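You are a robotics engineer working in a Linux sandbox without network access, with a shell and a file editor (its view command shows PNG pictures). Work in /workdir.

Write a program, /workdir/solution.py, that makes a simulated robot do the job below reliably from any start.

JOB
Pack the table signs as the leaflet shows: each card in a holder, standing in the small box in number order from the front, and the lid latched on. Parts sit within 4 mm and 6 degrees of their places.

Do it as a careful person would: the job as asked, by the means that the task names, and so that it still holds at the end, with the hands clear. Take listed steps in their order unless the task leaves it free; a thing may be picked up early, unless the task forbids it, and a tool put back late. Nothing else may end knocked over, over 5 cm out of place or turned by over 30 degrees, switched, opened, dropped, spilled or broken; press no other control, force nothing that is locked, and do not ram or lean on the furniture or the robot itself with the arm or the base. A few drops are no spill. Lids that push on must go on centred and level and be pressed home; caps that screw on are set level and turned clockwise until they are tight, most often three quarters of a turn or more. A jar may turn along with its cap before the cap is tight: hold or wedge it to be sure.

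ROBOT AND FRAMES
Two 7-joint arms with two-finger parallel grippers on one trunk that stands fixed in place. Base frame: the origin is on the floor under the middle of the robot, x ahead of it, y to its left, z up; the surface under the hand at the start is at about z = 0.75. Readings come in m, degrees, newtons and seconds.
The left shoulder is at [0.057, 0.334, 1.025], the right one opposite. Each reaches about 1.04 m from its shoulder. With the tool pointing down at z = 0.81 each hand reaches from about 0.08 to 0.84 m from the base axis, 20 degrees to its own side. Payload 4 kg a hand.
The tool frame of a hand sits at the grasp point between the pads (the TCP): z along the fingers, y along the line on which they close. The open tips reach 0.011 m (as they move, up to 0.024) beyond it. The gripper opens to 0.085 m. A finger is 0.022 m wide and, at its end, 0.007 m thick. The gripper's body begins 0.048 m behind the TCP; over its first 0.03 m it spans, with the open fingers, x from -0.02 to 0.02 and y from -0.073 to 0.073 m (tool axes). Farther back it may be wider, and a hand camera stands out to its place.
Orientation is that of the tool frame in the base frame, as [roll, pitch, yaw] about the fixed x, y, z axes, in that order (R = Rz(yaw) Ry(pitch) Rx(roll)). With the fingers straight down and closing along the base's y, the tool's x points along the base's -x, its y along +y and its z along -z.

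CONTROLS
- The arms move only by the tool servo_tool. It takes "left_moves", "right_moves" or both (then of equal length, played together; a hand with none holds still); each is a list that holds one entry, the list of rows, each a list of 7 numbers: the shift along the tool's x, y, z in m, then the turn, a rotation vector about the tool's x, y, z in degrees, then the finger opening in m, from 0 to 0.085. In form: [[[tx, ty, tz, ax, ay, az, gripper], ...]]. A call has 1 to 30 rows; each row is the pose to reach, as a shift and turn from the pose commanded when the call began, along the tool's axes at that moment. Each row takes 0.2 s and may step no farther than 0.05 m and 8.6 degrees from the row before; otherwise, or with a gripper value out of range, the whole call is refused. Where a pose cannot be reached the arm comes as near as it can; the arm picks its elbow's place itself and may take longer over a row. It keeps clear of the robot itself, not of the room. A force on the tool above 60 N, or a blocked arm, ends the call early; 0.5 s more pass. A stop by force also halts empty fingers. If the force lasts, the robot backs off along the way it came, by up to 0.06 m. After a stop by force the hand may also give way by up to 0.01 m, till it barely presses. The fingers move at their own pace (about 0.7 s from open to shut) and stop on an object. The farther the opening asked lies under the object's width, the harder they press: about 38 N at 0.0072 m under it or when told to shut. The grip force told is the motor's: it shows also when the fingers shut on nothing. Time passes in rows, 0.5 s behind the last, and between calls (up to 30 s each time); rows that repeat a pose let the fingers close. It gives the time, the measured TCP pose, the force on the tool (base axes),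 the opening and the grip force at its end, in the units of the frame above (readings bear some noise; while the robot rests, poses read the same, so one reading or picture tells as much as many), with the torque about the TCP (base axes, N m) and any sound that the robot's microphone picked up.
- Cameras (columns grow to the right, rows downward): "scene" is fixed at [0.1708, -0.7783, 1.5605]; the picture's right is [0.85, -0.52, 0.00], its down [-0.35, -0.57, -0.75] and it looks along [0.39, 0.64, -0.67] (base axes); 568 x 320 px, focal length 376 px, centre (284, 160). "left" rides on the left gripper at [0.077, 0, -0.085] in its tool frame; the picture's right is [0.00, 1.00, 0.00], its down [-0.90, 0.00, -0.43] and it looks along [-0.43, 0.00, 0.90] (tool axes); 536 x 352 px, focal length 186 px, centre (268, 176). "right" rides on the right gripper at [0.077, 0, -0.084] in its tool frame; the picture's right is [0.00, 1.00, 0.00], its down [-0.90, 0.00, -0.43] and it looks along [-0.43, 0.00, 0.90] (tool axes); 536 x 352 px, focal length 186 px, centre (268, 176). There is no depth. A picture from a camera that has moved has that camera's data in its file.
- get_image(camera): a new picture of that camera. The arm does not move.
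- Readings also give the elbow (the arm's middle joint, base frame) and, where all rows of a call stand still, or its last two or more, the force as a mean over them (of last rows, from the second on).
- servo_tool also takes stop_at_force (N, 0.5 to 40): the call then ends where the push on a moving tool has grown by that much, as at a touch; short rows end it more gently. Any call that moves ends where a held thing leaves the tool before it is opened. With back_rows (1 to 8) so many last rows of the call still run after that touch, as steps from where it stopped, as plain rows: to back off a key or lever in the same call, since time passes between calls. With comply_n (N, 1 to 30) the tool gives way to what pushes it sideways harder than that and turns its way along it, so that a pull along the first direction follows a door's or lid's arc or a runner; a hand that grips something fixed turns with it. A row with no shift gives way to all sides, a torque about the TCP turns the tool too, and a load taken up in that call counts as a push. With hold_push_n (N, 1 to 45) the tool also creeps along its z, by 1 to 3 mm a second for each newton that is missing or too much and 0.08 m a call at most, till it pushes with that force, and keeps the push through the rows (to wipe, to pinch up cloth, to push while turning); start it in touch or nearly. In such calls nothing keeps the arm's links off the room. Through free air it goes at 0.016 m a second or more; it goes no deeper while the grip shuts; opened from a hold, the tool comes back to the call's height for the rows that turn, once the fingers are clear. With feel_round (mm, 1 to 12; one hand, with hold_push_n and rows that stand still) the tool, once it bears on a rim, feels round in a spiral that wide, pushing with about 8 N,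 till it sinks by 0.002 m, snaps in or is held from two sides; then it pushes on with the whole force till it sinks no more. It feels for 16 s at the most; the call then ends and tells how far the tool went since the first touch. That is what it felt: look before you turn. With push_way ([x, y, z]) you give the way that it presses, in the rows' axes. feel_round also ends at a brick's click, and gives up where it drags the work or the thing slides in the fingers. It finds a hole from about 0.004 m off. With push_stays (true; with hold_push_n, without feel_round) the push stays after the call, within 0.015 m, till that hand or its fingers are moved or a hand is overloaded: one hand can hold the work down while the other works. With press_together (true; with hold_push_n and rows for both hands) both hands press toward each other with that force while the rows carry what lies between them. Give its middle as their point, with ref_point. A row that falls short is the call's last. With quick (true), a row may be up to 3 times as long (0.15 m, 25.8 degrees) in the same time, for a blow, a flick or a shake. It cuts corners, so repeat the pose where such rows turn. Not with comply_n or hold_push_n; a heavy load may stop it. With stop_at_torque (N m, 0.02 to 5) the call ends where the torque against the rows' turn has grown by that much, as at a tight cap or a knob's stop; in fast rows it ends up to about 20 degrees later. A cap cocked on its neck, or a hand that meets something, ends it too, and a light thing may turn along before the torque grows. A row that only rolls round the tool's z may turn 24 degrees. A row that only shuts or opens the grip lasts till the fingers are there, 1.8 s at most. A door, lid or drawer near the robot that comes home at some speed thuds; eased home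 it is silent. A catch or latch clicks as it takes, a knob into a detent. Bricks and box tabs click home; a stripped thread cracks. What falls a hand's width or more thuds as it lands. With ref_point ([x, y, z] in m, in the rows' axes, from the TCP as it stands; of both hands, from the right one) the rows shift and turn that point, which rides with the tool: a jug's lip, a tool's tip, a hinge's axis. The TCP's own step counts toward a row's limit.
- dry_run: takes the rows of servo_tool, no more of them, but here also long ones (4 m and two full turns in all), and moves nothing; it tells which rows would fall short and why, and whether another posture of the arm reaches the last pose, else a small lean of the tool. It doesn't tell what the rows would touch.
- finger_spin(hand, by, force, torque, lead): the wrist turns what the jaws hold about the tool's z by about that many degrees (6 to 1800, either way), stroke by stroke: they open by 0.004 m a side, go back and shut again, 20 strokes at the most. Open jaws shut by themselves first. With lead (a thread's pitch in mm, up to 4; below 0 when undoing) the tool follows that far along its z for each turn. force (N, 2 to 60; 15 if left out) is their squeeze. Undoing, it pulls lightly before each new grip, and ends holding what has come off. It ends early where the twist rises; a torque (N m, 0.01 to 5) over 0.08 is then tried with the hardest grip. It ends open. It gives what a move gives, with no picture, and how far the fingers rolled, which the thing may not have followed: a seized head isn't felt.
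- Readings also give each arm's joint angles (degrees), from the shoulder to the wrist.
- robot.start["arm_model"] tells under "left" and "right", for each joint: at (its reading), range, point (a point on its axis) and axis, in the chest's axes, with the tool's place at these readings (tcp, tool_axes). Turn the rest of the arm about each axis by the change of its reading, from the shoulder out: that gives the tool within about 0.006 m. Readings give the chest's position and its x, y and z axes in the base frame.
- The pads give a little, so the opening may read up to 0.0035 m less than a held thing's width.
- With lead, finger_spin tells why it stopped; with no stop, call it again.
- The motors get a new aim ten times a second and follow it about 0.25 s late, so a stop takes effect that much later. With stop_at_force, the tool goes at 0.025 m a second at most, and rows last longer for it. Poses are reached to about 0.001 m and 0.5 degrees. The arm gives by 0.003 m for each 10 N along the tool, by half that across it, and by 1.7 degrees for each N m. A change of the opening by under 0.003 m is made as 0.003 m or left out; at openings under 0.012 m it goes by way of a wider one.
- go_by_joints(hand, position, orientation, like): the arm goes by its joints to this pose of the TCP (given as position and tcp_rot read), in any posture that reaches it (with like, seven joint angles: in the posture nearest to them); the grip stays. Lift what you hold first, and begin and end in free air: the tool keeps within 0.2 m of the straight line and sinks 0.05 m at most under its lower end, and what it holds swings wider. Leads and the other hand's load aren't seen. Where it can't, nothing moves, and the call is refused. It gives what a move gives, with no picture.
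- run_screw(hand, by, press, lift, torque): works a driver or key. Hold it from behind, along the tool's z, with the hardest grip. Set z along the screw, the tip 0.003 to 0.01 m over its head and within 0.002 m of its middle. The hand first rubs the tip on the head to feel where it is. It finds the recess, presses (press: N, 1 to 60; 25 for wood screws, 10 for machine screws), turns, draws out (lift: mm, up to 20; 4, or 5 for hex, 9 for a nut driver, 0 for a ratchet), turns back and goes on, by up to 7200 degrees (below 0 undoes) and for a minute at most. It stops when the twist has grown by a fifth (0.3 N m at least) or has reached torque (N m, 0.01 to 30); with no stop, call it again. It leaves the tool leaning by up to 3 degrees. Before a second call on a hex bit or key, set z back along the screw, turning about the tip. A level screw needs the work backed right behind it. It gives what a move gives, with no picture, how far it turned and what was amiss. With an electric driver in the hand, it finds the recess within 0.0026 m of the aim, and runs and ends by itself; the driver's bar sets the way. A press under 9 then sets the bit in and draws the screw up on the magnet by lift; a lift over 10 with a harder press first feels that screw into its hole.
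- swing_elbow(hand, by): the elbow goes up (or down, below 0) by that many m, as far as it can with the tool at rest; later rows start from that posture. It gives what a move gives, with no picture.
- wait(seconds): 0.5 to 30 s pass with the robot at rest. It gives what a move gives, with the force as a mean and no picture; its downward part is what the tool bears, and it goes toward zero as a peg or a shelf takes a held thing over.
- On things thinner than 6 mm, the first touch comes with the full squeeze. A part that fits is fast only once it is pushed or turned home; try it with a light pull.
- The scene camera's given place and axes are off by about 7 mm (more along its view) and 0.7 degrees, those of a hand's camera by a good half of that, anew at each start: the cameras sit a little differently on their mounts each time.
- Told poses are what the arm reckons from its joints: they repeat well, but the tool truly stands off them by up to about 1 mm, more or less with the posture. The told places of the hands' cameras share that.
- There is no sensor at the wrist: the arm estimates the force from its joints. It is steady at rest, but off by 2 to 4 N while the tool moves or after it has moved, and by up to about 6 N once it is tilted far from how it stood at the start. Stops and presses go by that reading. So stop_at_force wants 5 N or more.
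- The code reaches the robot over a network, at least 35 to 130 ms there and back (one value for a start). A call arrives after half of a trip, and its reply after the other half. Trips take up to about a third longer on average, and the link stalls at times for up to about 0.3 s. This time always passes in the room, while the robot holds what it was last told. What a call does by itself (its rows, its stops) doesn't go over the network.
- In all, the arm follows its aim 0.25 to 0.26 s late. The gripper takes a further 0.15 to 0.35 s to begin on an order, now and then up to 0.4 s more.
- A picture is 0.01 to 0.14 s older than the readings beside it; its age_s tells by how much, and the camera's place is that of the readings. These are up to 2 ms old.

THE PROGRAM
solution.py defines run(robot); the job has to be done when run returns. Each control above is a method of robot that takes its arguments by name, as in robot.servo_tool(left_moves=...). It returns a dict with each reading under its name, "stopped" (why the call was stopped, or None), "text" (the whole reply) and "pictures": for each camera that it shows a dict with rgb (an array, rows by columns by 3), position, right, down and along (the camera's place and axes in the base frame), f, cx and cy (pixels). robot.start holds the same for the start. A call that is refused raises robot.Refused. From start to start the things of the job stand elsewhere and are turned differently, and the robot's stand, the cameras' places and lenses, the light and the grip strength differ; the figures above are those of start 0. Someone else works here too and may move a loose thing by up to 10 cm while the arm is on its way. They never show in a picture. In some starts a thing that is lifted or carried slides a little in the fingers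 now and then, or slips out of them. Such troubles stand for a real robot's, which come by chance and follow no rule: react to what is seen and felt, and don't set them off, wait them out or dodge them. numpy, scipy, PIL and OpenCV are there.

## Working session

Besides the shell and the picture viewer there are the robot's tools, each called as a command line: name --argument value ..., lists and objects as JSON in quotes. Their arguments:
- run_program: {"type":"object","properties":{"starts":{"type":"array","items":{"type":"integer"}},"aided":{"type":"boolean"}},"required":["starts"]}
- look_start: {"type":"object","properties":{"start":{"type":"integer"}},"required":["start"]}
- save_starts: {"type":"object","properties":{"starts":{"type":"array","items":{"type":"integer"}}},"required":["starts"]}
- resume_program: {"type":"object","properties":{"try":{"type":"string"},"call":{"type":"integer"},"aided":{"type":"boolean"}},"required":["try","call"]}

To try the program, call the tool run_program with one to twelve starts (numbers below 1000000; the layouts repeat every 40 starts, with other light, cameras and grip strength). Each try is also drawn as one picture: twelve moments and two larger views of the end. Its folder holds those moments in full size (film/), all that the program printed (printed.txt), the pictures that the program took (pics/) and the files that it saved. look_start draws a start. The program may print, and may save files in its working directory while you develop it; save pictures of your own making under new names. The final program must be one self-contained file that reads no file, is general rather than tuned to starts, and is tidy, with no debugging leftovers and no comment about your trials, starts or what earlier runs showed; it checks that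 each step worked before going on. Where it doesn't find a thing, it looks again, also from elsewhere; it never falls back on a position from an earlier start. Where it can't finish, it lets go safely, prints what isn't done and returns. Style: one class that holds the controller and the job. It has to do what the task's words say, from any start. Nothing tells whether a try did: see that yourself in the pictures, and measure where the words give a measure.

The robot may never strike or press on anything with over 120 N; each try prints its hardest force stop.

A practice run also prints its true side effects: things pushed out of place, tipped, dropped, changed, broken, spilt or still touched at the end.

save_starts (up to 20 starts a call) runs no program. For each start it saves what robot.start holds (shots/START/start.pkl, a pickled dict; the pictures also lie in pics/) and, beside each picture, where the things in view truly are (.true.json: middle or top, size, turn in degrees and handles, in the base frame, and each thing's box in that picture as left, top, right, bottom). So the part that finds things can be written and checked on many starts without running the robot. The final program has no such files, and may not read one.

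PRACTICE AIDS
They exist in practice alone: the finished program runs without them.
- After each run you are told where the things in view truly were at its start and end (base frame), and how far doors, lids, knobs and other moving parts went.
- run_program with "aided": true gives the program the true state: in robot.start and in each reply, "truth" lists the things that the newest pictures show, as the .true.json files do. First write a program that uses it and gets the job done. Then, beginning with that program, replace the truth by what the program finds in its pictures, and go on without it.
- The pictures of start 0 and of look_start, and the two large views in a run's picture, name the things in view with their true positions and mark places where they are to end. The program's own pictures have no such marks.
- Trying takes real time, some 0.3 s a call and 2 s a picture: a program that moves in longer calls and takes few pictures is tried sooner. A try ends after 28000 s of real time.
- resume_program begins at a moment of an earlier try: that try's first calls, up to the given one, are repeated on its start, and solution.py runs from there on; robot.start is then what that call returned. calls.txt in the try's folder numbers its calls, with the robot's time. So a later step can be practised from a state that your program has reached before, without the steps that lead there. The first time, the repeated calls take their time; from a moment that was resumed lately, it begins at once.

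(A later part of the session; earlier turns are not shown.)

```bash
        bred = a + (b - c) * random.random((250, 1)) + random.normal(size=a.shape) * 0.15 * 0.7 ** k
        steps = np.r_[best, np.clip(bred, -1, 1)]
    pose = pose @ nudges(best[:1] * spread)[0]
    found, visible = np.sum([responses(view, model, pose[None], kind, 0.8) for view in views], axis=(0, 2, 3))
    return pose, found / max(visible, 0.2 * len(model))


def search(views, model, middle, span, turns, kind="pale", count=3):
    """Fits, best first, from all over a level rectangle (half sizes span) and turned by up to turns degrees."""
    grid = np.meshgrid(np.arange(-span[0], span[0], 6), np.arange(-span[1], span[1], 6), np.arange(-turns, turns, 5))
    x, y, yaw = (axis.ravel() for axis in grid)
    steps = np.c_[x, y, np.zeros((len(x), 3)), yaw]
    mixed = random.permutation(model)
    for probes, keep in ((20, 20000), (60, 2000), (len(model), 2000)):
        parts = np.array_split(steps, len(steps) // 20000 + 1)
        marks = np.concatenate([score(views, mixed[:probes], middle @ nudges(part), kind, 1.6) for part in parts])
        steps = steps[np.argsort(-marks)[:keep]]
    fits = []
    while len(steps) and len(fits) < count:
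        fits.append(refine(views, model, middle @ nudges(steps[:1])[0], (9, 9, 0, 0, 0, 6), kind, samples=500))
        steps = steps[norm((steps - steps[0])[:, :2], axis=1) > 20]
    return sorted(fits, key=lambda fit: -fit[1])


def locate(views, model, guess, least, name, kind="pale", fine=(3, 3, 4, 0, 0, 1.5)):
    """The pose of a thing that should stand about at guess."""
    rough, _ = refine(views, model, guess, (25, 25, 0, 0, 0, 8), kind, samples=4000)
    pose, quality = refine(views, model, rough, fine, kind)
    require(quality > least, f"the {name} is not where it was seen")
    return pose


def calibrate(rgb):
    """Where a hand's camera truly sits in the tool frame, from its picture of the open fingers."""
    nominal = shift(76.8, 0, -84.6) @ turn("xyz", (-25.5, 0, 90))
    views = [view_of(rgb, nominal, np.ones(rgb.shape[:2], np.float32))]
    rough, _ = refine(views, FINGERS, np.eye(4), (13, 13, 13, 0, 0, 0), samples=20000, rounds=4)
    fingers, _ = refine(views, FINGERS, rough, (2, 2, 2, 1.2, 1.2, 1.2), rounds=18, prior=0.01)
    return inv(fingers) @ nominal


def latch_angle(view, box, hand):
    """How far the black latch on that hand's side stands open, by its silhouette."""
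    bright = view.rgb.max(2)
    dark = cv2.resize(np.clip(2.2 - 4 * bright / np.percentile(bright, 75), -1, 1), None, fx=3, fy=3)
    hinge = box @ turn("z", 90 - 90 * SIDE[hand]) @ shift(0, 107.5, 74)

    def darkness(angle):
        return dark[outline(inv(hinge @ turn("x", -angle)) @ view.camera, LATCH_CORNERS, dark.shape, 3) > 0].sum()

    return max(range(-6, 168, 2), key=darkness)


def require(condition, trouble):
    if not condition:
        raise RuntimeError(trouble)


class Packer:
    """The controller and the job. A step that goes wrong raises RuntimeError and is tried again after a new look."""

    def __init__(self, robot):
        self.robot = robot
        self.state = dict(robot.start)
        self.mount = {hand: calibrate(robot.start["pictures"][hand]["rgb"]) for hand in SIDE}
        self.aim = {hand: self.pose(hand) for hand in SIDE}
        self.opening = dict.fromkeys(SIDE, OPEN)
        self.held = {}  # for a hand that holds something, that thing's pose in the tool frame
        self.clicks = 0
        self.viewpoints = cycle(VIEWPOINTS)
        self.overview = []
        self.box = None
        self.holders = []
        self.cards = {}
        self.slots = {}  # the holders that stand in their bays, in the box's frame

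    # Readings and motion

    def note(self, reply):
        self.state.update(reply)
        self.clicks += reply["text"].count("click")
        return reply

    def pose(self, hand):
        return shift(*np.multiply(self.state[hand + "_position"], 1000)) @ turn("xyz", self.state[hand + "_tcp_rot"])

    def gap(self, hand):
        return self.state[hand + "_finger_gap"] * 1000

    def force(self, hand):
        return np.array(self.state[hand + "_force"])

    def look(self, hand):
        """A picture taken with the hand at rest."""
        for _ in range(3):
            before = self.pose(hand)
            rgb = self.note(self.robot.get_image(camera=hand))["pictures"][hand]["rgb"]
            if norm(offset(self.pose(hand), before) * (1, 1, 1, 3, 3, 3)) < 0.8:
                break
        clear = finger_mask(self.mount[hand], self.gap(hand), rgb.shape[:2])
        return view_of(rgb, self.pose(hand) @ self.mount[hand], clear)

    def path(self, hand, poses, step):
        """Poses, one for each row, that lead from the hand's aim through the given ones."""
        rows = [self.aim[hand]]
        for pose in poses:
            start, end = attitude(rows[-1]), attitude(pose)
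            count = int(max(norm((end - start)[:3]) / step, norm((end - start)[3:]) / 6)) + 1
            for count in range(count, 4 * count + 4):
                leg = [within_reach(hand, from_attitude(values)) for values in np.linspace(start, end, count + 1)[1:]]
                if max(map(apart, rows[-1:] + leg, leg)) < 48:
                    break
            rows += leg
        return rows[1:]

    def play(self, paths, pressing=False, **options):
        """Runs hands through paths of equal length; False if a touch that was to be expected ended them."""
        for first in range(0, max(map(len, paths.values())), 30):
            moves = {}
            for hand, poses in paths.items():
                steps = np.array([offset(pose, self.aim[hand]) for pose in poses[first:first + 30]])
                rows = np.c_[steps[:, :3] / 1000, steps[:, 3:], np.full(len(steps), self.opening[hand] / 1000)]
                moves[hand + "_moves"] = [rows.tolist()]
            stopped = self.note(self.robot.servo_tool(**moves, **options))["stopped"]
            for hand, poses in paths.items():
                self.settle(hand, poses[first:first + 30][-1], stopped, pressing)
            for hand in list(self.held):
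                if self.gap(hand) < 0.6:
                    del self.held[hand]
                    raise RuntimeError(f"the {hand} hand lost what it held")
            if stopped:
                require(pressing or "stop_at_force" in options, stopped)
                return False
        return True

    def settle(self, hand, goal, stopped, pressing):
        """Keeps track of the pose commanded, from which the next call's rows count."""
        if not (stopped or pressing) and apart(self.pose(hand), goal) > 3:
            self.note(self.robot.wait(seconds=0.5))
        miss = offset(self.pose(hand), goal)
        share = 1.0 if stopped else 0.0 if pressing else 1.0 if norm(miss[:3]) > 3 else 0.3
        self.aim[hand] = goal @ nudges([miss * share])[0]

    def move(self, hand, *poses, step=40, **options):
        return self.play({hand: self.path(hand, poses, step)}, **options)

    def fingers(self, hand, opening):
        self.opening[hand] = opening
        self.play({hand: [self.aim[hand]]})

    def travel(self, hand, pose, opening=OPEN):
        """Goes up, across and down to pose, or as near to it as the hand reaches."""
        above = [within_reach(hand, shift(z=max(0, CLEAR - end[2, 3])) @ end) for end in (self.aim[hand], pose)]
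        if hand not in self.held:
            self.opening[hand] = opening
        self.move(hand, *above, within_reach(hand, pose))

    def home(self, hand):
        """Brings the arm into the posture from which it works."""
        self.note(self.robot.go_by_joints(hand=hand, position=[0.42, 0.42 * SIDE[hand], 1.12],
                                          orientation=[180, 0, 0], like=[-14, 5, 0, 85, 0, 90, 14]))
        self.aim[hand] = self.pose(hand)

    def park(self, hand):
        pose = shift(420, 430 * SIDE[hand], 1050) @ tool(-30 * SIDE[hand], 10)
        if apart(self.aim[hand], pose) > 5:
            self.travel(hand, pose)

    def grasp(self, hand, thing, width):
        """Shuts the fingers on a thing of this width that stands at this pose."""
        self.fingers(hand, 0)
        if abs(self.gap(hand) - width) > 0.6 + 0.1 * width:
            self.fingers(hand, width + 12)
            self.move(hand, self.aim[hand] @ shift(z=-40), step=15)
            raise RuntimeError(f"the {hand} hand did not get a proper grip")
        self.held[hand] = inv(self.pose(hand)) @ thing

    def release(self, hand, opening, back):
        del self.held[hand]
        self.fingers(hand, opening)
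        self.move(hand, self.aim[hand] @ shift(z=-back), step=15)

    def approach(self, hand, *poses, step=12):
        """Goes on gently; on a touch it backs off and the step has failed."""
        start = self.aim[hand]
        if not self.move(hand, *poses, step=step, stop_at_force=10):
            self.move(hand, start, step=15)
            raise RuntimeError(f"something is in the way of the {hand} hand")

    def carry(self, hand, *poses, step=30, **options):
        """Moves the held thing through these poses."""
        return self.move(hand, *(pose @ inv(self.held[hand]) for pose in poses), step=step, **options)

    def set_down(self, hand, place):
        """Lowers the held thing from just over its place till it touches."""
        self.carry(hand, shift(z=-10) @ place, step=4, stop_at_force=6)

    # Looking

    def survey(self):
        """Looks over the whole table with both hands, from another place each time, and finds the things."""
        x, y, z = next(self.viewpoints)
        for hand in sorted(SIDE, key=lambda hand: -SIDE[hand] * self.aim[hand][1, 3]):
            self.travel(hand, shift(x, y * SIDE[hand], z) @ tool(0, 35))
        self.overview = [self.look(hand) for hand in SIDE]
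        box, quality = search(self.overview, BOX, shift(620, -150, TABLE), (250, 280), 45)[0]
        require(quality > 0.35, "the box is not to be seen")
        self.box = box
        self.holders = []
        if len(self.slots) < len(BAYS):
            for holder, _ in search(self.overview, HOLDER_OUTLINE, shift(700, 50, TABLE), (350, 400), 90, count=12):
                if apart(holder, box) > 115 and all(apart(holder, other) > 30 for other in self.holders):
                    self.holders.append(holder)
            del self.holders[len(BAYS) - len(self.slots) - len(self.held):]
        for colour in BAYS:
            self.cards[colour] = search(self.overview, CARD_TOP, shift(620, 260, TABLE + 6), (270, 220), 50, colour)[0][0]

    def find_box(self, views):
        self.box = locate(views, BOX, level(self.box, TABLE), 0.42, "box")

    def inspect(self, hand):
        """Two views into the box from above; measures the box anew."""
        self.park(OTHER[hand])
        first, second = (self.box @ shift(x, y * SIDE[hand], 155) @ tool(-90 * SIDE[hand], 22)
                         for x, y in ((35, 15), (-35, 35)))
        self.travel(hand, first)
        views = [self.look(hand)]
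        self.move(hand, second)
        views.append(self.look(hand))
        self.find_box(views)
        return views

    def obstacles(self, but=None):
        blocks = [(self.box, (104, 98, 95)), (self.box, (45, 132, 80))]
        blocks += [(holder, (74, 5, 62)) for holder in self.holders if holder is not but]
        return blocks + [(card, (72, 18, 70)) for card in self.cards.values()]

    def lane(self):
        """A place for a holder on the table between the box and the rack, well away from the table's edges."""
        return shift(0, 240) @ level(self.box, TABLE) @ turn("z", 90)

    # Holders

    def bay(self, colour):
        return self.box @ shift(BAYS[colour], 0, 4) @ turn("z", 90)

    def bay_entry(self, colour):
        """How a holder is held in its bay: in the outer bays it leans inward, so the hand clears the rim."""
        lean = -10 * np.sign(BAYS[colour]) * (abs(BAYS[colour]) > 41)
        return self.bay(colour) @ shift(z=18 * np.sin(np.radians(abs(lean)))) @ turn("x", lean)

    def reaches_bay(self, hand, colour, grip):
        entry = self.bay_entry(colour) @ grip
        return hand == "right" and reaches(hand, entry, shift(z=100) @ entry)

    @staticmethod
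    def holder_way(holder, grip, roll):
        """The tool round a holder's top, and the holder tipped by roll on its foot's edge to meet that tool."""
        top, edge = shift(z=62), shift(y=-18 * np.sign(roll))
        around = holder @ top @ turn("x", roll) @ shift(y=-roll / 5) @ inv(top) @ grip
        return around, holder @ edge @ turn("x", roll) @ inv(edge)

    def plan_holder(self, holder, colour):
        """The hand, the holder's frame for it, the grip and the roll that take a holder with least ado."""
        blocks, plans = self.obstacles(but=holder), []
        for hand, roll, lean, along in product(SIDE, range(0, 37, 6), (0, 9, 18, 25), (0, -25, 25)):
            outward = holder[:2, 3] - (60, 330 * SIDE[hand])
            heading = np.degrees(np.arctan2(outward[1], outward[0])) - 25 * SIDE[hand]
            thing = facing(holder, np.clip(heading, -60, 60))
            roll *= np.sign(thing[:2, 1] @ outward)
            grip = pinch(41, lean, along)
            around, tipped = self.holder_way(thing, grip, roll)
            if reaches(hand, around, shift(z=15) @ tipped @ grip):
                room = min(clearance(gripper_balls(36), pose, blocks) for pose in (around, tipped @ grip))
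                cost = abs(roll) + 0.1 * lean + 0.25 * abs(along) + max(0, 12 - room)
                if room > 3:
                    plans.append((cost + 20 * (not self.reaches_bay(hand, colour, grip)), hand, thing, grip, roll))
        require(plans, "no hand can get at the holder")
        return min(plans, key=lambda plan: plan[0])[1:]

    def take_holder(self, colour):
        require(self.holders, "no holder is to be seen")
        nearest = min(self.holders, key=lambda holder: apart(holder, self.lane()))
        hand, guess, grip, roll = self.plan_holder(nearest, colour)
        self.holders = [holder for holder in self.holders if holder is not nearest]
        self.park(OTHER[hand])
        self.travel(hand, self.holder_way(guess, grip, roll)[0] @ shift(z=-70))
        holder = locate([self.look(hand)], HOLDER, guess, 0.5, "holder", fine=(3, 3, 0, 0, 0, 1.5))
        require(apart(holder, guess) < 12, "the holder has been moved")
        around, tipped = self.holder_way(holder, grip, roll)
        self.fingers(hand, 30 + abs(roll) / 4)
        self.approach(hand, around @ shift(z=-35), around)
        again, quality = refine([self.look(hand)], HOLDER, holder, (25, 6, 0, 0, 0, 3))
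        require(quality > 0.45 and apart(again, holder) < 4, "the holder has been moved")
        if roll:
            self.move(hand, tipped @ grip, step=6)
        self.grasp(hand, tipped, 7.2)
        self.carry(hand, shift(z=15) @ tipped)

    def glide(self, hand, place):
        """Carries the held holder just over the table to place, or as far as the way is free."""
        held, blocks = self.held[hand], self.obstacles()

        def free(pose):
            return min(clearance(HOLDER_BALLS, pose @ held, blocks), clearance(gripper_balls(8), pose, blocks)) > 4

        way = list(takewhile(free, self.path(hand, [shift(z=18) @ place @ inv(held)], 15)))
        if way:
            self.move(hand, way[-1], step=30)

    def fill_bay(self, colour):
        if not self.held:
            self.take_holder(colour)
        (hand, held), = self.held.items()
        self.park(OTHER[hand])
        self.glide(hand, facing(self.lane(), yaw_of(self.pose(hand) @ held)))
        if not self.reaches_bay(hand, colour, inv(held)):
            place = level(self.pose(hand) @ held, TABLE)
            self.carry(hand, shift(z=18) @ place)
            self.set_down(hand, place)
            self.release(hand, 16, 40)
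            self.holders.append(place)
            return
        self.move(hand, within_reach(hand, shift(z=CLEAR + 10 - self.aim[hand][2, 3]) @ self.aim[hand]), step=25)
        self.carry(hand, shift(z=112) @ self.bay_entry(colour))
        self.find_box([self.look(hand)])
        require(self.reaches_bay(hand, colour, inv(held)), "the box has been moved out of reach")
        entry = self.bay_entry(colour)
        self.carry(hand, shift(z=100) @ entry, shift(z=18) @ entry, step=20)
        self.find_box([self.look(hand)])
        entry = self.bay_entry(colour)
        self.carry(hand, shift(z=16) @ entry, step=4)
        self.set_down(hand, entry)
        self.release(hand, 16, 25)

    def bay_filled(self, colour):
        views = self.inspect("right")
        holder, quality = refine(views, HOLDER, self.bay(colour), (4, 4, 0, 0, 0, 2.5))
        if quality > 0.27:
            self.slots[colour] = inv(self.box) @ holder
        return colour in self.slots

    # Cards

    def mouth(self, hand, colour):
        """The frame of a card whose foot is just at the mouth of its holder."""
        return facing(self.box @ self.slots[colour], yaw_of(self.box) - 90 * SIDE[hand]) @ shift(z=62)

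    def reaches_mouth(self, hand, colour, grip):
        return reaches(hand, *(shift(z=z) @ self.mouth(hand, colour) @ grip for z in (-35, 50)))

    def showing(self, hand):
        """Where a hand shows its card, and the pose from which the other hand looks at the card's face."""
        card = shift(np.clip(self.box[0, 3], 540, 620), self.box[1, 3] + 215, 865) @ turn("z", -15 * SIDE[hand])
        return card, card @ shift(0, -135 * SIDE[hand], 50) @ tool(90 * SIDE[hand], 58)

    def take_card(self, colour):
        guess = self.cards[colour]
        grips = [pinch(47, lean, -0.75 * lean) for lean in (10, 20, 30, 40)]
        grips = [grip for grip in grips if reaches("left", guess @ grip, guess @ grip @ shift(z=-40))]
        require(grips, f"the {colour} card is out of reach")
        grip = next((grip for grip in grips if self.reaches_mouth("left", colour, grip)), grips[-1])
        self.travel("left", guess @ grip @ shift(z=-70))
        card = locate([self.look("left")], CARD_TOP, guess, 0.25, colour + " card", colour, (3, 5, 3, 4, 0, 1.5))
        require(apart(card, guess) < 14, f"the {colour} card has been moved")
        self.fingers("left", 14)
        self.move("left", card @ grip @ shift(z=-45))
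        again, quality = refine([self.look("left")], CARD_TOP, card, (25, 6, 0, 0, 0, 3), colour)
        require(quality > 0.25 and apart(again, card) < 5, f"the {colour} card has been moved")
        self.approach("left", card @ grip)
        self.grasp("left", card, 1.6)
        self.carry("left", card @ shift(z=25), card @ shift(z=110), step=20)

    def measure_card(self, hand, colour):
        """The other hand looks at how the card sits in the fingers."""
        card, witness = self.showing(hand)
        self.travel(hand, card @ inv(self.held[hand]))
        self.travel(OTHER[hand], self.pose(hand) @ self.held[hand] @ inv(card) @ witness)
        view = self.look(OTHER[hand])
        guess = self.pose(hand) @ self.held[hand]
        seen, quality = refine([view], CARD_FACE, guess, (14, 4, 16, 0, 12, 0), colour, samples=4000)
        require(quality > 0.45, f"the {colour} card is not to be seen in the hand")
        self.held[hand] = self.held[hand] @ nudges([offset(seen, guess) * (1, 0, 1, 0, 1, 0)])[0]

    def hand_over(self):
        """The right hand takes the card from the left."""
        self.park("right")
        card = shift(520, self.box[1, 3] + 215, 865) @ turn("z", -90)
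        self.carry("left", card)
        lean = np.degrees(np.arccos(-self.held["left"][2, 2]))
        grip = card @ turn("z", 180) @ pinch(50, 78 - lean, -30)
        self.travel("right", grip @ shift(z=-60), opening=20)
        self.approach("right", grip)
        self.grasp("right", self.pose("left") @ self.held["left"] @ turn("z", 180), 1.6)
        self.release("left", 20, 70)
        self.park("left")

    def insert_card(self, colour):
        if not self.held:
            self.park("right")
            self.take_card(colour)
        hand = next(iter(self.held))
        self.measure_card(hand, colour)
        if hand == "left" and not self.reaches_mouth(hand, colour, inv(self.held[hand])):
            self.hand_over()
            hand = "right"
            self.measure_card(hand, colour)
        self.park(OTHER[hand])
        self.carry(hand, shift(z=50) @ self.mouth(hand, colour))
        self.find_box([self.look(hand)])
        self.carry(hand, shift(z=44) @ self.mouth(hand, colour), shift(z=14) @ self.mouth(hand, colour), step=15)
        self.find_box([self.look(hand)])
        mouth = self.mouth(hand, colour)
        if not self.carry(hand, shift(z=10) @ mouth, shift(z=-35) @ mouth, step=4, stop_at_force=6):
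            self.carry(hand, shift(z=50) @ mouth, step=15)
            raise RuntimeError(f"the {colour} card did not go into its holder")
        self.release(hand, 14, 50)

    def card_seated(self, colour):
        views = self.inspect(min(SIDE, key=lambda hand: apart(self.aim[hand], self.box)))
        seat = self.box @ self.slots[colour] @ shift(z=4)
        card, quality = refine(views, CARD_TOP, seat, (6, 4, 20, 0, 8, 2), colour)
        return quality > 0.35 and offset(card, seat)[2] < 6

    # Lid and latches

    def beside(self, hand, y, z):
        """The shut fingers on their side of the box, pointing in and down, with their tips at y and z."""
        return self.box @ shift(0, y * SIDE[hand], z) @ tool(-90 * SIDE[hand], 50) @ shift(-11, 0, -TIP)

    @staticmethod
    def under_latch(angle, radius):
        """Where fingertips (y, z) carry a latch that stands open by angle."""
        angle = np.radians(angle + 8.3)
        return 102.1 + radius * np.sin(angle), 69.5 + radius * np.cos(angle)

    def see_latch(self, hand):
        self.travel(hand, self.beside(hand, 185, 115), opening=0)
        view = self.look(hand)
        box = locate([view], BOX, self.box, 0.3, "box", fine=(3, 3, 0, 0, 0, 1.5))
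        require(apart(box, self.box) < 10, "the box has been moved")
        return latch_angle(view, self.box, hand)

    def latch_raised(self, hand):
        self.inspect(hand)
        return self.see_latch(hand) < 100

    def raise_latch(self, hand):
        """Swings a hanging latch up, so that a push from the side can shut it later."""
        start = self.beside(hand, *self.under_latch(158, 28))
        self.move(hand, shift(z=-8) @ start @ shift(z=-45), shift(z=-8) @ start, step=12, stop_at_force=12)
        arc = [self.beside(hand, *self.under_latch(angle, np.interp(angle, (110, 145), (29.5, 28))))
               for angle in range(158, 70, -4)]
        self.play({hand: [shift(z=-4) @ start] + arc}, pressing=True)
        self.move(hand, shift(z=-4) @ arc[-1] @ shift(z=-12), self.beside(hand, 185, 115), step=12)

    def lid_seat(self):
        return self.box @ shift(z=81) @ turn("z", 90)

    def take_lid(self):
        guess, quality = search(self.overview, LID, shift(600, -380, TABLE), (250, 300), 90)[0]
        require(quality > 0.45, "the lid is not to be seen")
        guess = facing(guess, 30)
        lean = next((lean for lean in (0, 8, 16) if reaches("right", shift(z=45) @ self.lid_seat() @ pinch(11, lean))), 24)
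        grip = pinch(11 + lean / 6, lean)
        self.travel("right", shift(z=110) @ guess @ grip)
        lid = locate([self.look("right")], LID, guess, 0.5, "lid")
        require(apart(lid, guess) < 15, "the lid has been moved")
        self.fingers("right", 40)
        self.approach("right", shift(z=45) @ lid @ grip, lid @ grip, step=15)
        self.grasp("right", lid, 15.6)
        aside = shift(-30, -25) @ lid
        self.carry("right", shift(z=12) @ lid, shift(z=25) @ aside, shift(z=135) @ aside, step=20)
        self.carry("right", shift(*aside[:2, 3], TABLE + 135) @ turn("z", yaw_of(self.lid_seat())))

    def put_lid_on(self):
        self.park("left")
        if not self.held:
            self.take_lid()
        for height in (45, 22):
            self.carry("right", shift(z=height) @ self.lid_seat())
            view = self.look("right")
            self.find_box([view])
            lid, quality = refine([view], LID, self.pose("right") @ self.held["right"], (10, 2, 10, 0, 6, 1), samples=4000)
            require(quality > 0.45, "the lid is not to be seen in the hand")
            self.held["right"] = inv(self.pose("right")) @ lid
        self.carry("right", shift(z=20) @ self.lid_seat())
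        self.set_down("right", self.lid_seat())
        self.release("right", 40, 45)

    def lid_seated(self):
        views = self.inspect("right")
        lid, quality = refine(views, LID, self.lid_seat(), (8, 8, 10, 5, 5, 3), samples=6000)
        return quality > 0.45 and (np.abs(offset(lid, self.lid_seat())) < (3, 3, 3, 2, 2, 2)).all()

    def latches_shut(self):
        require(self.lid_seated(), "the lid does not sit on the box")
        return max(self.see_latch(hand) for hand in ("right", "left")) < 10

    def shut_latches(self):
        """Both hands push at once, so that the box stays where it is."""
        def both(points):
            return self.play({hand: [self.beside(hand, *point) for point in points] for hand in SIDE}, pressing=True)

        both([(170, 90), (155, 72), (140, 60), (130, 54), (130, 54)])
        both([self.under_latch(angle, 29.5) for angle in range(105, 40, -5)]
             + [(122, 88.5), (120, 90), (118, 91.5), (116, 92.5)])
        rest = {hand: self.force(hand) for hand in SIDE}
        self.clicks = 0
        for y in range(114, 80, -2):
            if not both([(y + 1, 94), (y, 94)]) or self.clicks >= 2:
                break
            if max(norm(self.force(hand) - rest[hand]) for hand in SIDE) > 46:
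                break
        both([(back, 94) for back in np.linspace(y, 125, 10)] + [(140, 98), (160, 105), (185, 115)])

    # The job

    def persist(self, done, act, *what):
        """Acts until the check passes; after trouble it first looks over the table again."""
        for attempt in range(ATTEMPTS + 1):
            try:
                if not self.overview:
                    self.survey()
                if not self.held and done(*what):
                    return True
                if attempt < ATTEMPTS:
                    act(*what)
            except (RuntimeError, self.robot.Refused) as trouble:
                print(f"Trouble: {trouble}.")
                self.overview = []
        return False

    def steps(self):
        for colour in ("blue", "red", "yellow", "green"):
            yield f"the holder for the {colour} card is not in its bay", self.bay_filled, self.fill_bay, colour
        for colour in BAYS:
            yield f"the {colour} card is not in its holder", self.card_seated, self.insert_card, colour
        for hand in SIDE:
            yield f"the {hand} latch is not raised", self.latch_raised, self.raise_latch, hand
        yield "the lid is not on", self.lid_seated, self.put_lid_on
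        yield "the lid is not latched", self.latches_shut, self.shut_latches

    def run(self):
        for hand in SIDE:
            self.home(hand)
        for missing, *step in self.steps():
            if not self.persist(*step):
                print(f"Not done: {missing}, nor is what comes after that.")
                break
        else:
            print("The signs are packed and the lid is latched.")
        for hand in SIDE:
            self.park(hand)


def run(robot):
    Packer(robot).run()
E
cat > src/dev.py <<'E'


# ---- development only
import pickle, sys
np.set_printoptions(precision=1, suppress=True, linewidth=170)
LOG = open("log.txt", "w", buffering=1)
def caller(skip=("look", "note", "play", "move", "carry", "travel", "fingers", "<listcomp>", "<genexpr>", "locate", "inspect", "find_box", "refine", "logged", "settle", "both")):
    f = sys._getframe(2)
    while f.f_code.co_name in skip: f = f.f_back
    return f.f_code.co_name
def as_frame(t): return shift(t["centre"][0] * 1000, t["centre"][1] * 1000, t["foot_top_z"][0] * 1000) @ turn("z", t["yaw"])
plain_refine = refine
def logged(views, model, pose, spread, kind="pale", **kw):
    fit, q = plain_refine(views, model, pose, spread, kind, **kw)
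    if sys._getframe(1).f_code.co_name in ("search", "calibrate") or tuple(spread[:2]) == (25, 25): return fit, q
    name = next((k for k, v in globals().items() if v is model and k.isupper()), "?")
    key = {"BOX": "small clear", "LID": "lid with", "HOLDER": "holder"}.get(name, kind + " table")
    ts = [t for t in getattr(views[-1], "truth", None) or [] if key in t["name"]]
    s = f"{getattr(views[-1], 'number', 0):3d} {caller():13s} {name:9s} {kind:6s} q {q:.2f} step {offset(fit, pose)}"
    if ts:
        mid = fit @ shift(z={"BOX": 47, "LID": 19, "HOLDER": 31}.get(name, 35))
        t = min(ts, key=lambda t: norm(np.multiply(t["centre"], 1000) - mid[:3, 3]))
        s += f" err {mid[:3, :3].T @ (mid[:3, 3] - np.multiply(t['centre'], 1000))} yaw {(yaw_of(fit) - t['yaw'] + 45) % 90 - 45:.1f} tilt {t['tilt']}"
    print(s, file=LOG)
    return fit, q
refine = logged
plain_latch = latch_angle
def latch_angle(view, box, hand):
    a = plain_latch(view, box, hand)
    print(f"{view.number:3d} latch {hand} {a} true", [t.get("now") for t in view.truth or [] if hand + " latch" in t["name"]], file=LOG)
    return a
class Dev(Packer):
    def __init__(self, robot):
        self.count = self.calls = 0
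        super().__init__(robot)
        for hand in SIDE: cv2.imwrite(f"v_000_{hand}.png", robot.start["pictures"][hand]["rgb"][..., ::-1])
    def note(self, reply):
        self.calls += 1
        heard = [l for l in reply["text"].split("\n") if l.startswith("heard")]
        if heard or reply.get("stopped"): print(f"    call {self.calls} t {reply['time_s']} {caller()} {heard} {(reply.get('stopped') or '')[:70]}", file=LOG)
        if any("thud" in l for l in heard): print("  thud", caller(), "call", self.calls)
        return super().note(reply)
    def settle(self, hand, goal, stopped, pressing):
        super().settle(hand, goal, stopped, pressing)
        miss = offset(self.pose(hand), goal)
        if not (stopped or pressing) and norm(miss[:3]) > 3: print("  MISS", caller(), hand, miss, attitude(goal), np.round(self.state[hand + "_joint angles"]), "call", self.calls)
    def set_down(self, hand, place):
        super().set_down(hand, place)
        print("    set down", offset(self.pose(hand) @ self.held[hand], place), file=LOG)
    def look(self, hand):
        view = super().look(hand)
        self.count += 1
        tag = caller()
        view.truth, view.number = self.state.get("truth"), self.count
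        cv2.imwrite(f"v_{self.count:03d}_{tag}.png", view.rgb[..., ::-1].astype(np.uint8))
        pickle.dump(dict(hand=hand, tag=tag, call=self.calls, truth=view.truth, mount=self.mount[hand], box=self.box, slots=dict(self.slots), poses={h: self.pose(h) for h in SIDE}, gaps={h: self.gap(h) for h in SIDE}, held=dict(self.held)), open(f"v_{self.count:03d}_{tag}.pkl", "wb"))
        return view
    def survey(self):
        print(f"SURVEY call {self.calls} t {self.state['time_s']} picture {self.count + 1}", file=LOG)
        if self.calls > 5: print(f"  (call {self.calls}, picture {self.count})")
        super().survey()
def run(robot):
    d = Dev(robot); d.run(); print("t", d.state["time_s"], "calls", d.calls, "pictures", d.count)
E
cat src/main.py src/dev.py > solution.py; python -c "import solution"; rm -f log.txt; awk 'length>120' src/main.py | wc -l
```

```text
3
```

run_program --starts '[40,0]' --aided true

```text
start 40: the program ran to its end; ended at 457 s after 308 calls; force stops 0; side effects: none; picture: runs/034_start40/film.png
truly, at the start (base frame, m): small clear box middle [0.541, -0.086, 0.797], turned -88.0 degrees; lid with the black handle middle [0.522, -0.376, 0.769], turned 48.0 degrees; acrylic sign holder middle [0.411, 0.137, 0.781], turned -90.0 degrees; red table card middle [0.538, 0.329, 0.791], turned -10.0 degrees; acrylic sign holder middle [0.51, 0.138, 0.781], turned -88.0 degrees; yellow table card middle [0.528, 0.27, 0.791], turned -10.0 degrees; acrylic sign holder middle [0.58, 0.132, 0.781], turned -93.0 degrees; green table card middle [0.543, 0.359, 0.791], turned -10.0 degrees; acrylic sign holder middle [0.701, 0.138, 0.781], turned -62.0 degrees; blue table card middle [0.532, 0.296, 0.791], turned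 -10.0 degrees; right latch of the small box middle [0.545, -0.2, 0.81], turned to 158.0 degrees (shut 0.0, open 158.0); left latch of the small box middle [0.537, 0.027, 0.81], turned to 158.0 degrees (shut 0.0, open 158.0); card rack middle [0.535, 0.312, 0.76], turned -10.0 degrees; marker pack middle [0.465, 0.435, 0.759], turned -3.0 degrees; red timer middle [0.615, 0.435, 0.759], turned -95.0 degrees; table sign leaflet middle [0.759, -0.29, 0.895], turned -90.0 degrees
truly, at the end (base frame, m): small clear box middle [0.541, -0.086, 0.797], turned -88.0 degrees; lid with the black handle middle [0.522, -0.376, 0.769], turned 48.0 degrees; acrylic sign holder middle [0.522, -0.086, 0.785], turned -88.0 degrees; red table card middle [0.48, -0.087, 0.793], turned -88.0 degrees; acrylic sign holder middle [0.603, -0.084, 0.785], turned -88.0 degrees; yellow table card middle [0.521, -0.086, 0.793], turned -88.0 degrees; acrylic sign holder middle [0.48, -0.088, 0.785], turned -88.0 degrees; green table card middle [0.561, -0.084, 0.793], turned -88.0 degrees; acrylic sign holder middle [0.561, -0.085, 0.785], turned -88.0 degrees; blue table card middle [0.548, 0.155, 0.751], turned -29.0 degrees; marker pack middle [0.465, 0.435, 0.759], turned -3.0 degrees; brown kit box inner wall middle [0.54, 0.531, 0.751], turned to -0.0 degrees (shut 90.0, open 0.0); brown kit box left front ear middle [0.417, 0.591, 0.751], turned to -0.0 degrees (shut 90.0, open 0.0); card rack middle [0.534, 0.304, 0.76], turned -9.0 degrees; brown kit box wall top middle [0.54, 0.56, 0.751], turned to -0.0 degrees (shut 90.0, open 0.0); red timer middle [0.615, 0.435, 0.759], turned -95.0 degrees
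truly, parts that move: right latch of the small box turns from 0 (shut) to 158 (open) degrees: 158 at the start, 157.8 to 158 on the way, 157.8 at the end; left latch of the small box turns from 0 (shut) to 158 (open) degrees: 158 at the start, 157.8 to 158 on the way, 157.8 at the end; brown kit box inner wall turns from 90 (shut) to 0 (open) degrees: -0 at the start, -0 to -0 on the way, -0 at the end; brown kit box left front ear turns from 90 (shut) to 0 (open) degrees: -0 at the start, -0 to -0 on the way, -0 at the end; brown kit box wall top turns from 90 (shut) to 0 (open) degrees: -0 at the start, -0 to -0 on the way, -0 at the end; brown kit box front wall turns from 90 (shut) to 0 (open) degrees: -0 at the start, -0 to -0 on the way, -0 at the end
Trouble: the right hand lost what it held.
  (call 25, picture 8)
Trouble: the holder is not where it was seen.
  (call 64, picture 23)
Trouble: the blue card is not where it was seen.
  (call 208, picture 71)
Trouble: the left hand lost what it held.
  (call 226, picture 77)
  MISS insert_card left [-75.5  24.1 -13.4   5.2  -0.5 -26.1] [602.3 -72.2 943.1  -0.  -11.8 -87.7] [175. -66.  91.  73.  68.  85.  -8.] call 250
  MISS insert_card left [-67.3  23.  -47.7   5.3  -0.5 -26.3] [602.1 -71.5 907.8  -0.  -11.8 -88. ] [175. -66.  91.  73.  68.  85.  -8.] call 253
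  MISS insert_card left [-59.7  22.7 -81.    5.2  -0.5 -25.8] [602.4 -71.3 873.7  -0.  -11.8 -87.9] [176. -66.  91.  73.  68.  85.  -8.] call 256
Trouble: row 1 steps farther than a row can; nothing moved.
  (call 256, picture 86)
  thud survey call 258
Trouble: the left hand lost what it held.
  (call 258, picture 86)
Trouble: the blue card has been moved.
  (call 270, picture 91)
Trouble: the blue card has been moved.
  (call 282, picture 96)
Trouble: the blue card has been moved.
  (call 297, picture 102)
Not done: the blue card is not in its holder, nor is what comes after that.
t 456.5 calls 307 pictures 106

start 0: the program ran to its end; ended at 478 s after 326 calls; force stops 0; side effects: none; picture: runs/034_start0/film.png
truly, at the start (base frame, m): small clear box middle [0.541, -0.086, 0.797], turned -88.0 degrees; lid with the black handle middle [0.522, -0.376, 0.769], turned 48.0 degrees; acrylic sign holder middle [0.411, 0.137, 0.781], turned -90.0 degrees; red table card middle [0.538, 0.329, 0.791], turned -10.0 degrees; acrylic sign holder middle [0.51, 0.138, 0.781], turned -88.0 degrees; yellow table card middle [0.528, 0.27, 0.791], turned -10.0 degrees; acrylic sign holder middle [0.58, 0.132, 0.781], turned -93.0 degrees; green table card middle [0.543, 0.359, 0.791], turned -10.0 degrees; acrylic sign holder middle [0.701, 0.138, 0.781], turned -62.0 degrees; blue table card middle [0.532, 0.296, 0.791], turned -10.0 degrees; right latch of the small box middle [0.545, -0.2, 0.81], turned to 158.0 degrees (shut 0.0, open 158.0); left latch of the small box middle [0.537, 0.027, 0.81], turned to 158.0 degrees (shut 0.0, open 158.0); card rack middle [0.535, 0.312, 0.76], turned -10.0 degrees; marker pack middle [0.465,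 0.435, 0.759], turned -3.0 degrees; red timer middle [0.615, 0.435, 0.759], turned -95.0 degrees; table sign leaflet middle [0.759, -0.29, 0.895], turned -90.0 degrees
truly, at the end (base frame, m): small clear box middle [0.542, -0.086, 0.797], turned -88.0 degrees; lid with the black handle middle [0.542, -0.087, 0.85], turned 92.0 degrees; acrylic sign holder middle [0.521, -0.086, 0.785], turned -88.0 degrees; red table card middle [0.48, -0.089, 0.793], turned -88.0 degrees; acrylic sign holder middle [0.603, -0.085, 0.785], turned -89.0 degrees; yellow table card middle [0.521, -0.086, 0.793], turned -88.0 degrees; acrylic sign holder middle [0.48, -0.088, 0.785], turned -88.0 degrees; green table card middle [0.563, -0.086, 0.793], turned -88.0 degrees; acrylic sign holder middle [0.563, -0.085, 0.785], turned -88.0 degrees; blue table card middle [0.603, -0.085, 0.793], turned -88.0 degrees; marker pack middle [0.465, 0.435, 0.759], turned -3.0 degrees; brown kit box inner wall middle [0.54, 0.531, 0.751], turned to -0.0 degrees (shut 90.0, open 0.0); brown kit box left front ear middle [0.417, 0.591, 0.751], turned to -0.0 degrees (shut 90.0, open 0.0); card rack middle [0.534, 0.304, 0.76], turned -8.0 degrees; right latch of the small box middle [0.546, -0.194, 0.84], turned to -0.0 degrees (shut 0.0, open 158.0); brown kit box wall top middle [0.54, 0.56, 0.751], turned to -0.0 degrees (shut 90.0, open 0.0)
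truly, parts that move: right latch of the small box turns from 0 (shut) to 158 (open) degrees: 158 at the start, -0 to 158 on the way, -0 at the end; left latch of the small box turns from 0 (shut) to 158 (open) degrees: 158 at the start, -0 to 158 on the way, -0 at the end; brown kit box inner wall turns from 90 (shut) to 0 (open) degrees: -0 at the start, -0 to -0 on the way, -0 at the end; brown kit box left front ear turns from 90 (shut) to 0 (open) degrees: -0 at the start, -0 to -0 on the way, -0 at the end; brown kit box wall top turns from 90 (shut) to 0 (open) degrees: -0 at the start, -0 to -0 on the way, -0 at the end; brown kit box front wall turns from 90 (shut) to 0 (open) degrees: -0 at the start, -0 to -0 on the way, -0 at the end
Trouble: the blue card did not go into its holder.
  (call 212, picture 68)
Trouble: the lid does not sit on the box.
  (call 311, picture 100)
The signs are packed and the lid is latched.
t 478.2 calls 326 pictures 106
```

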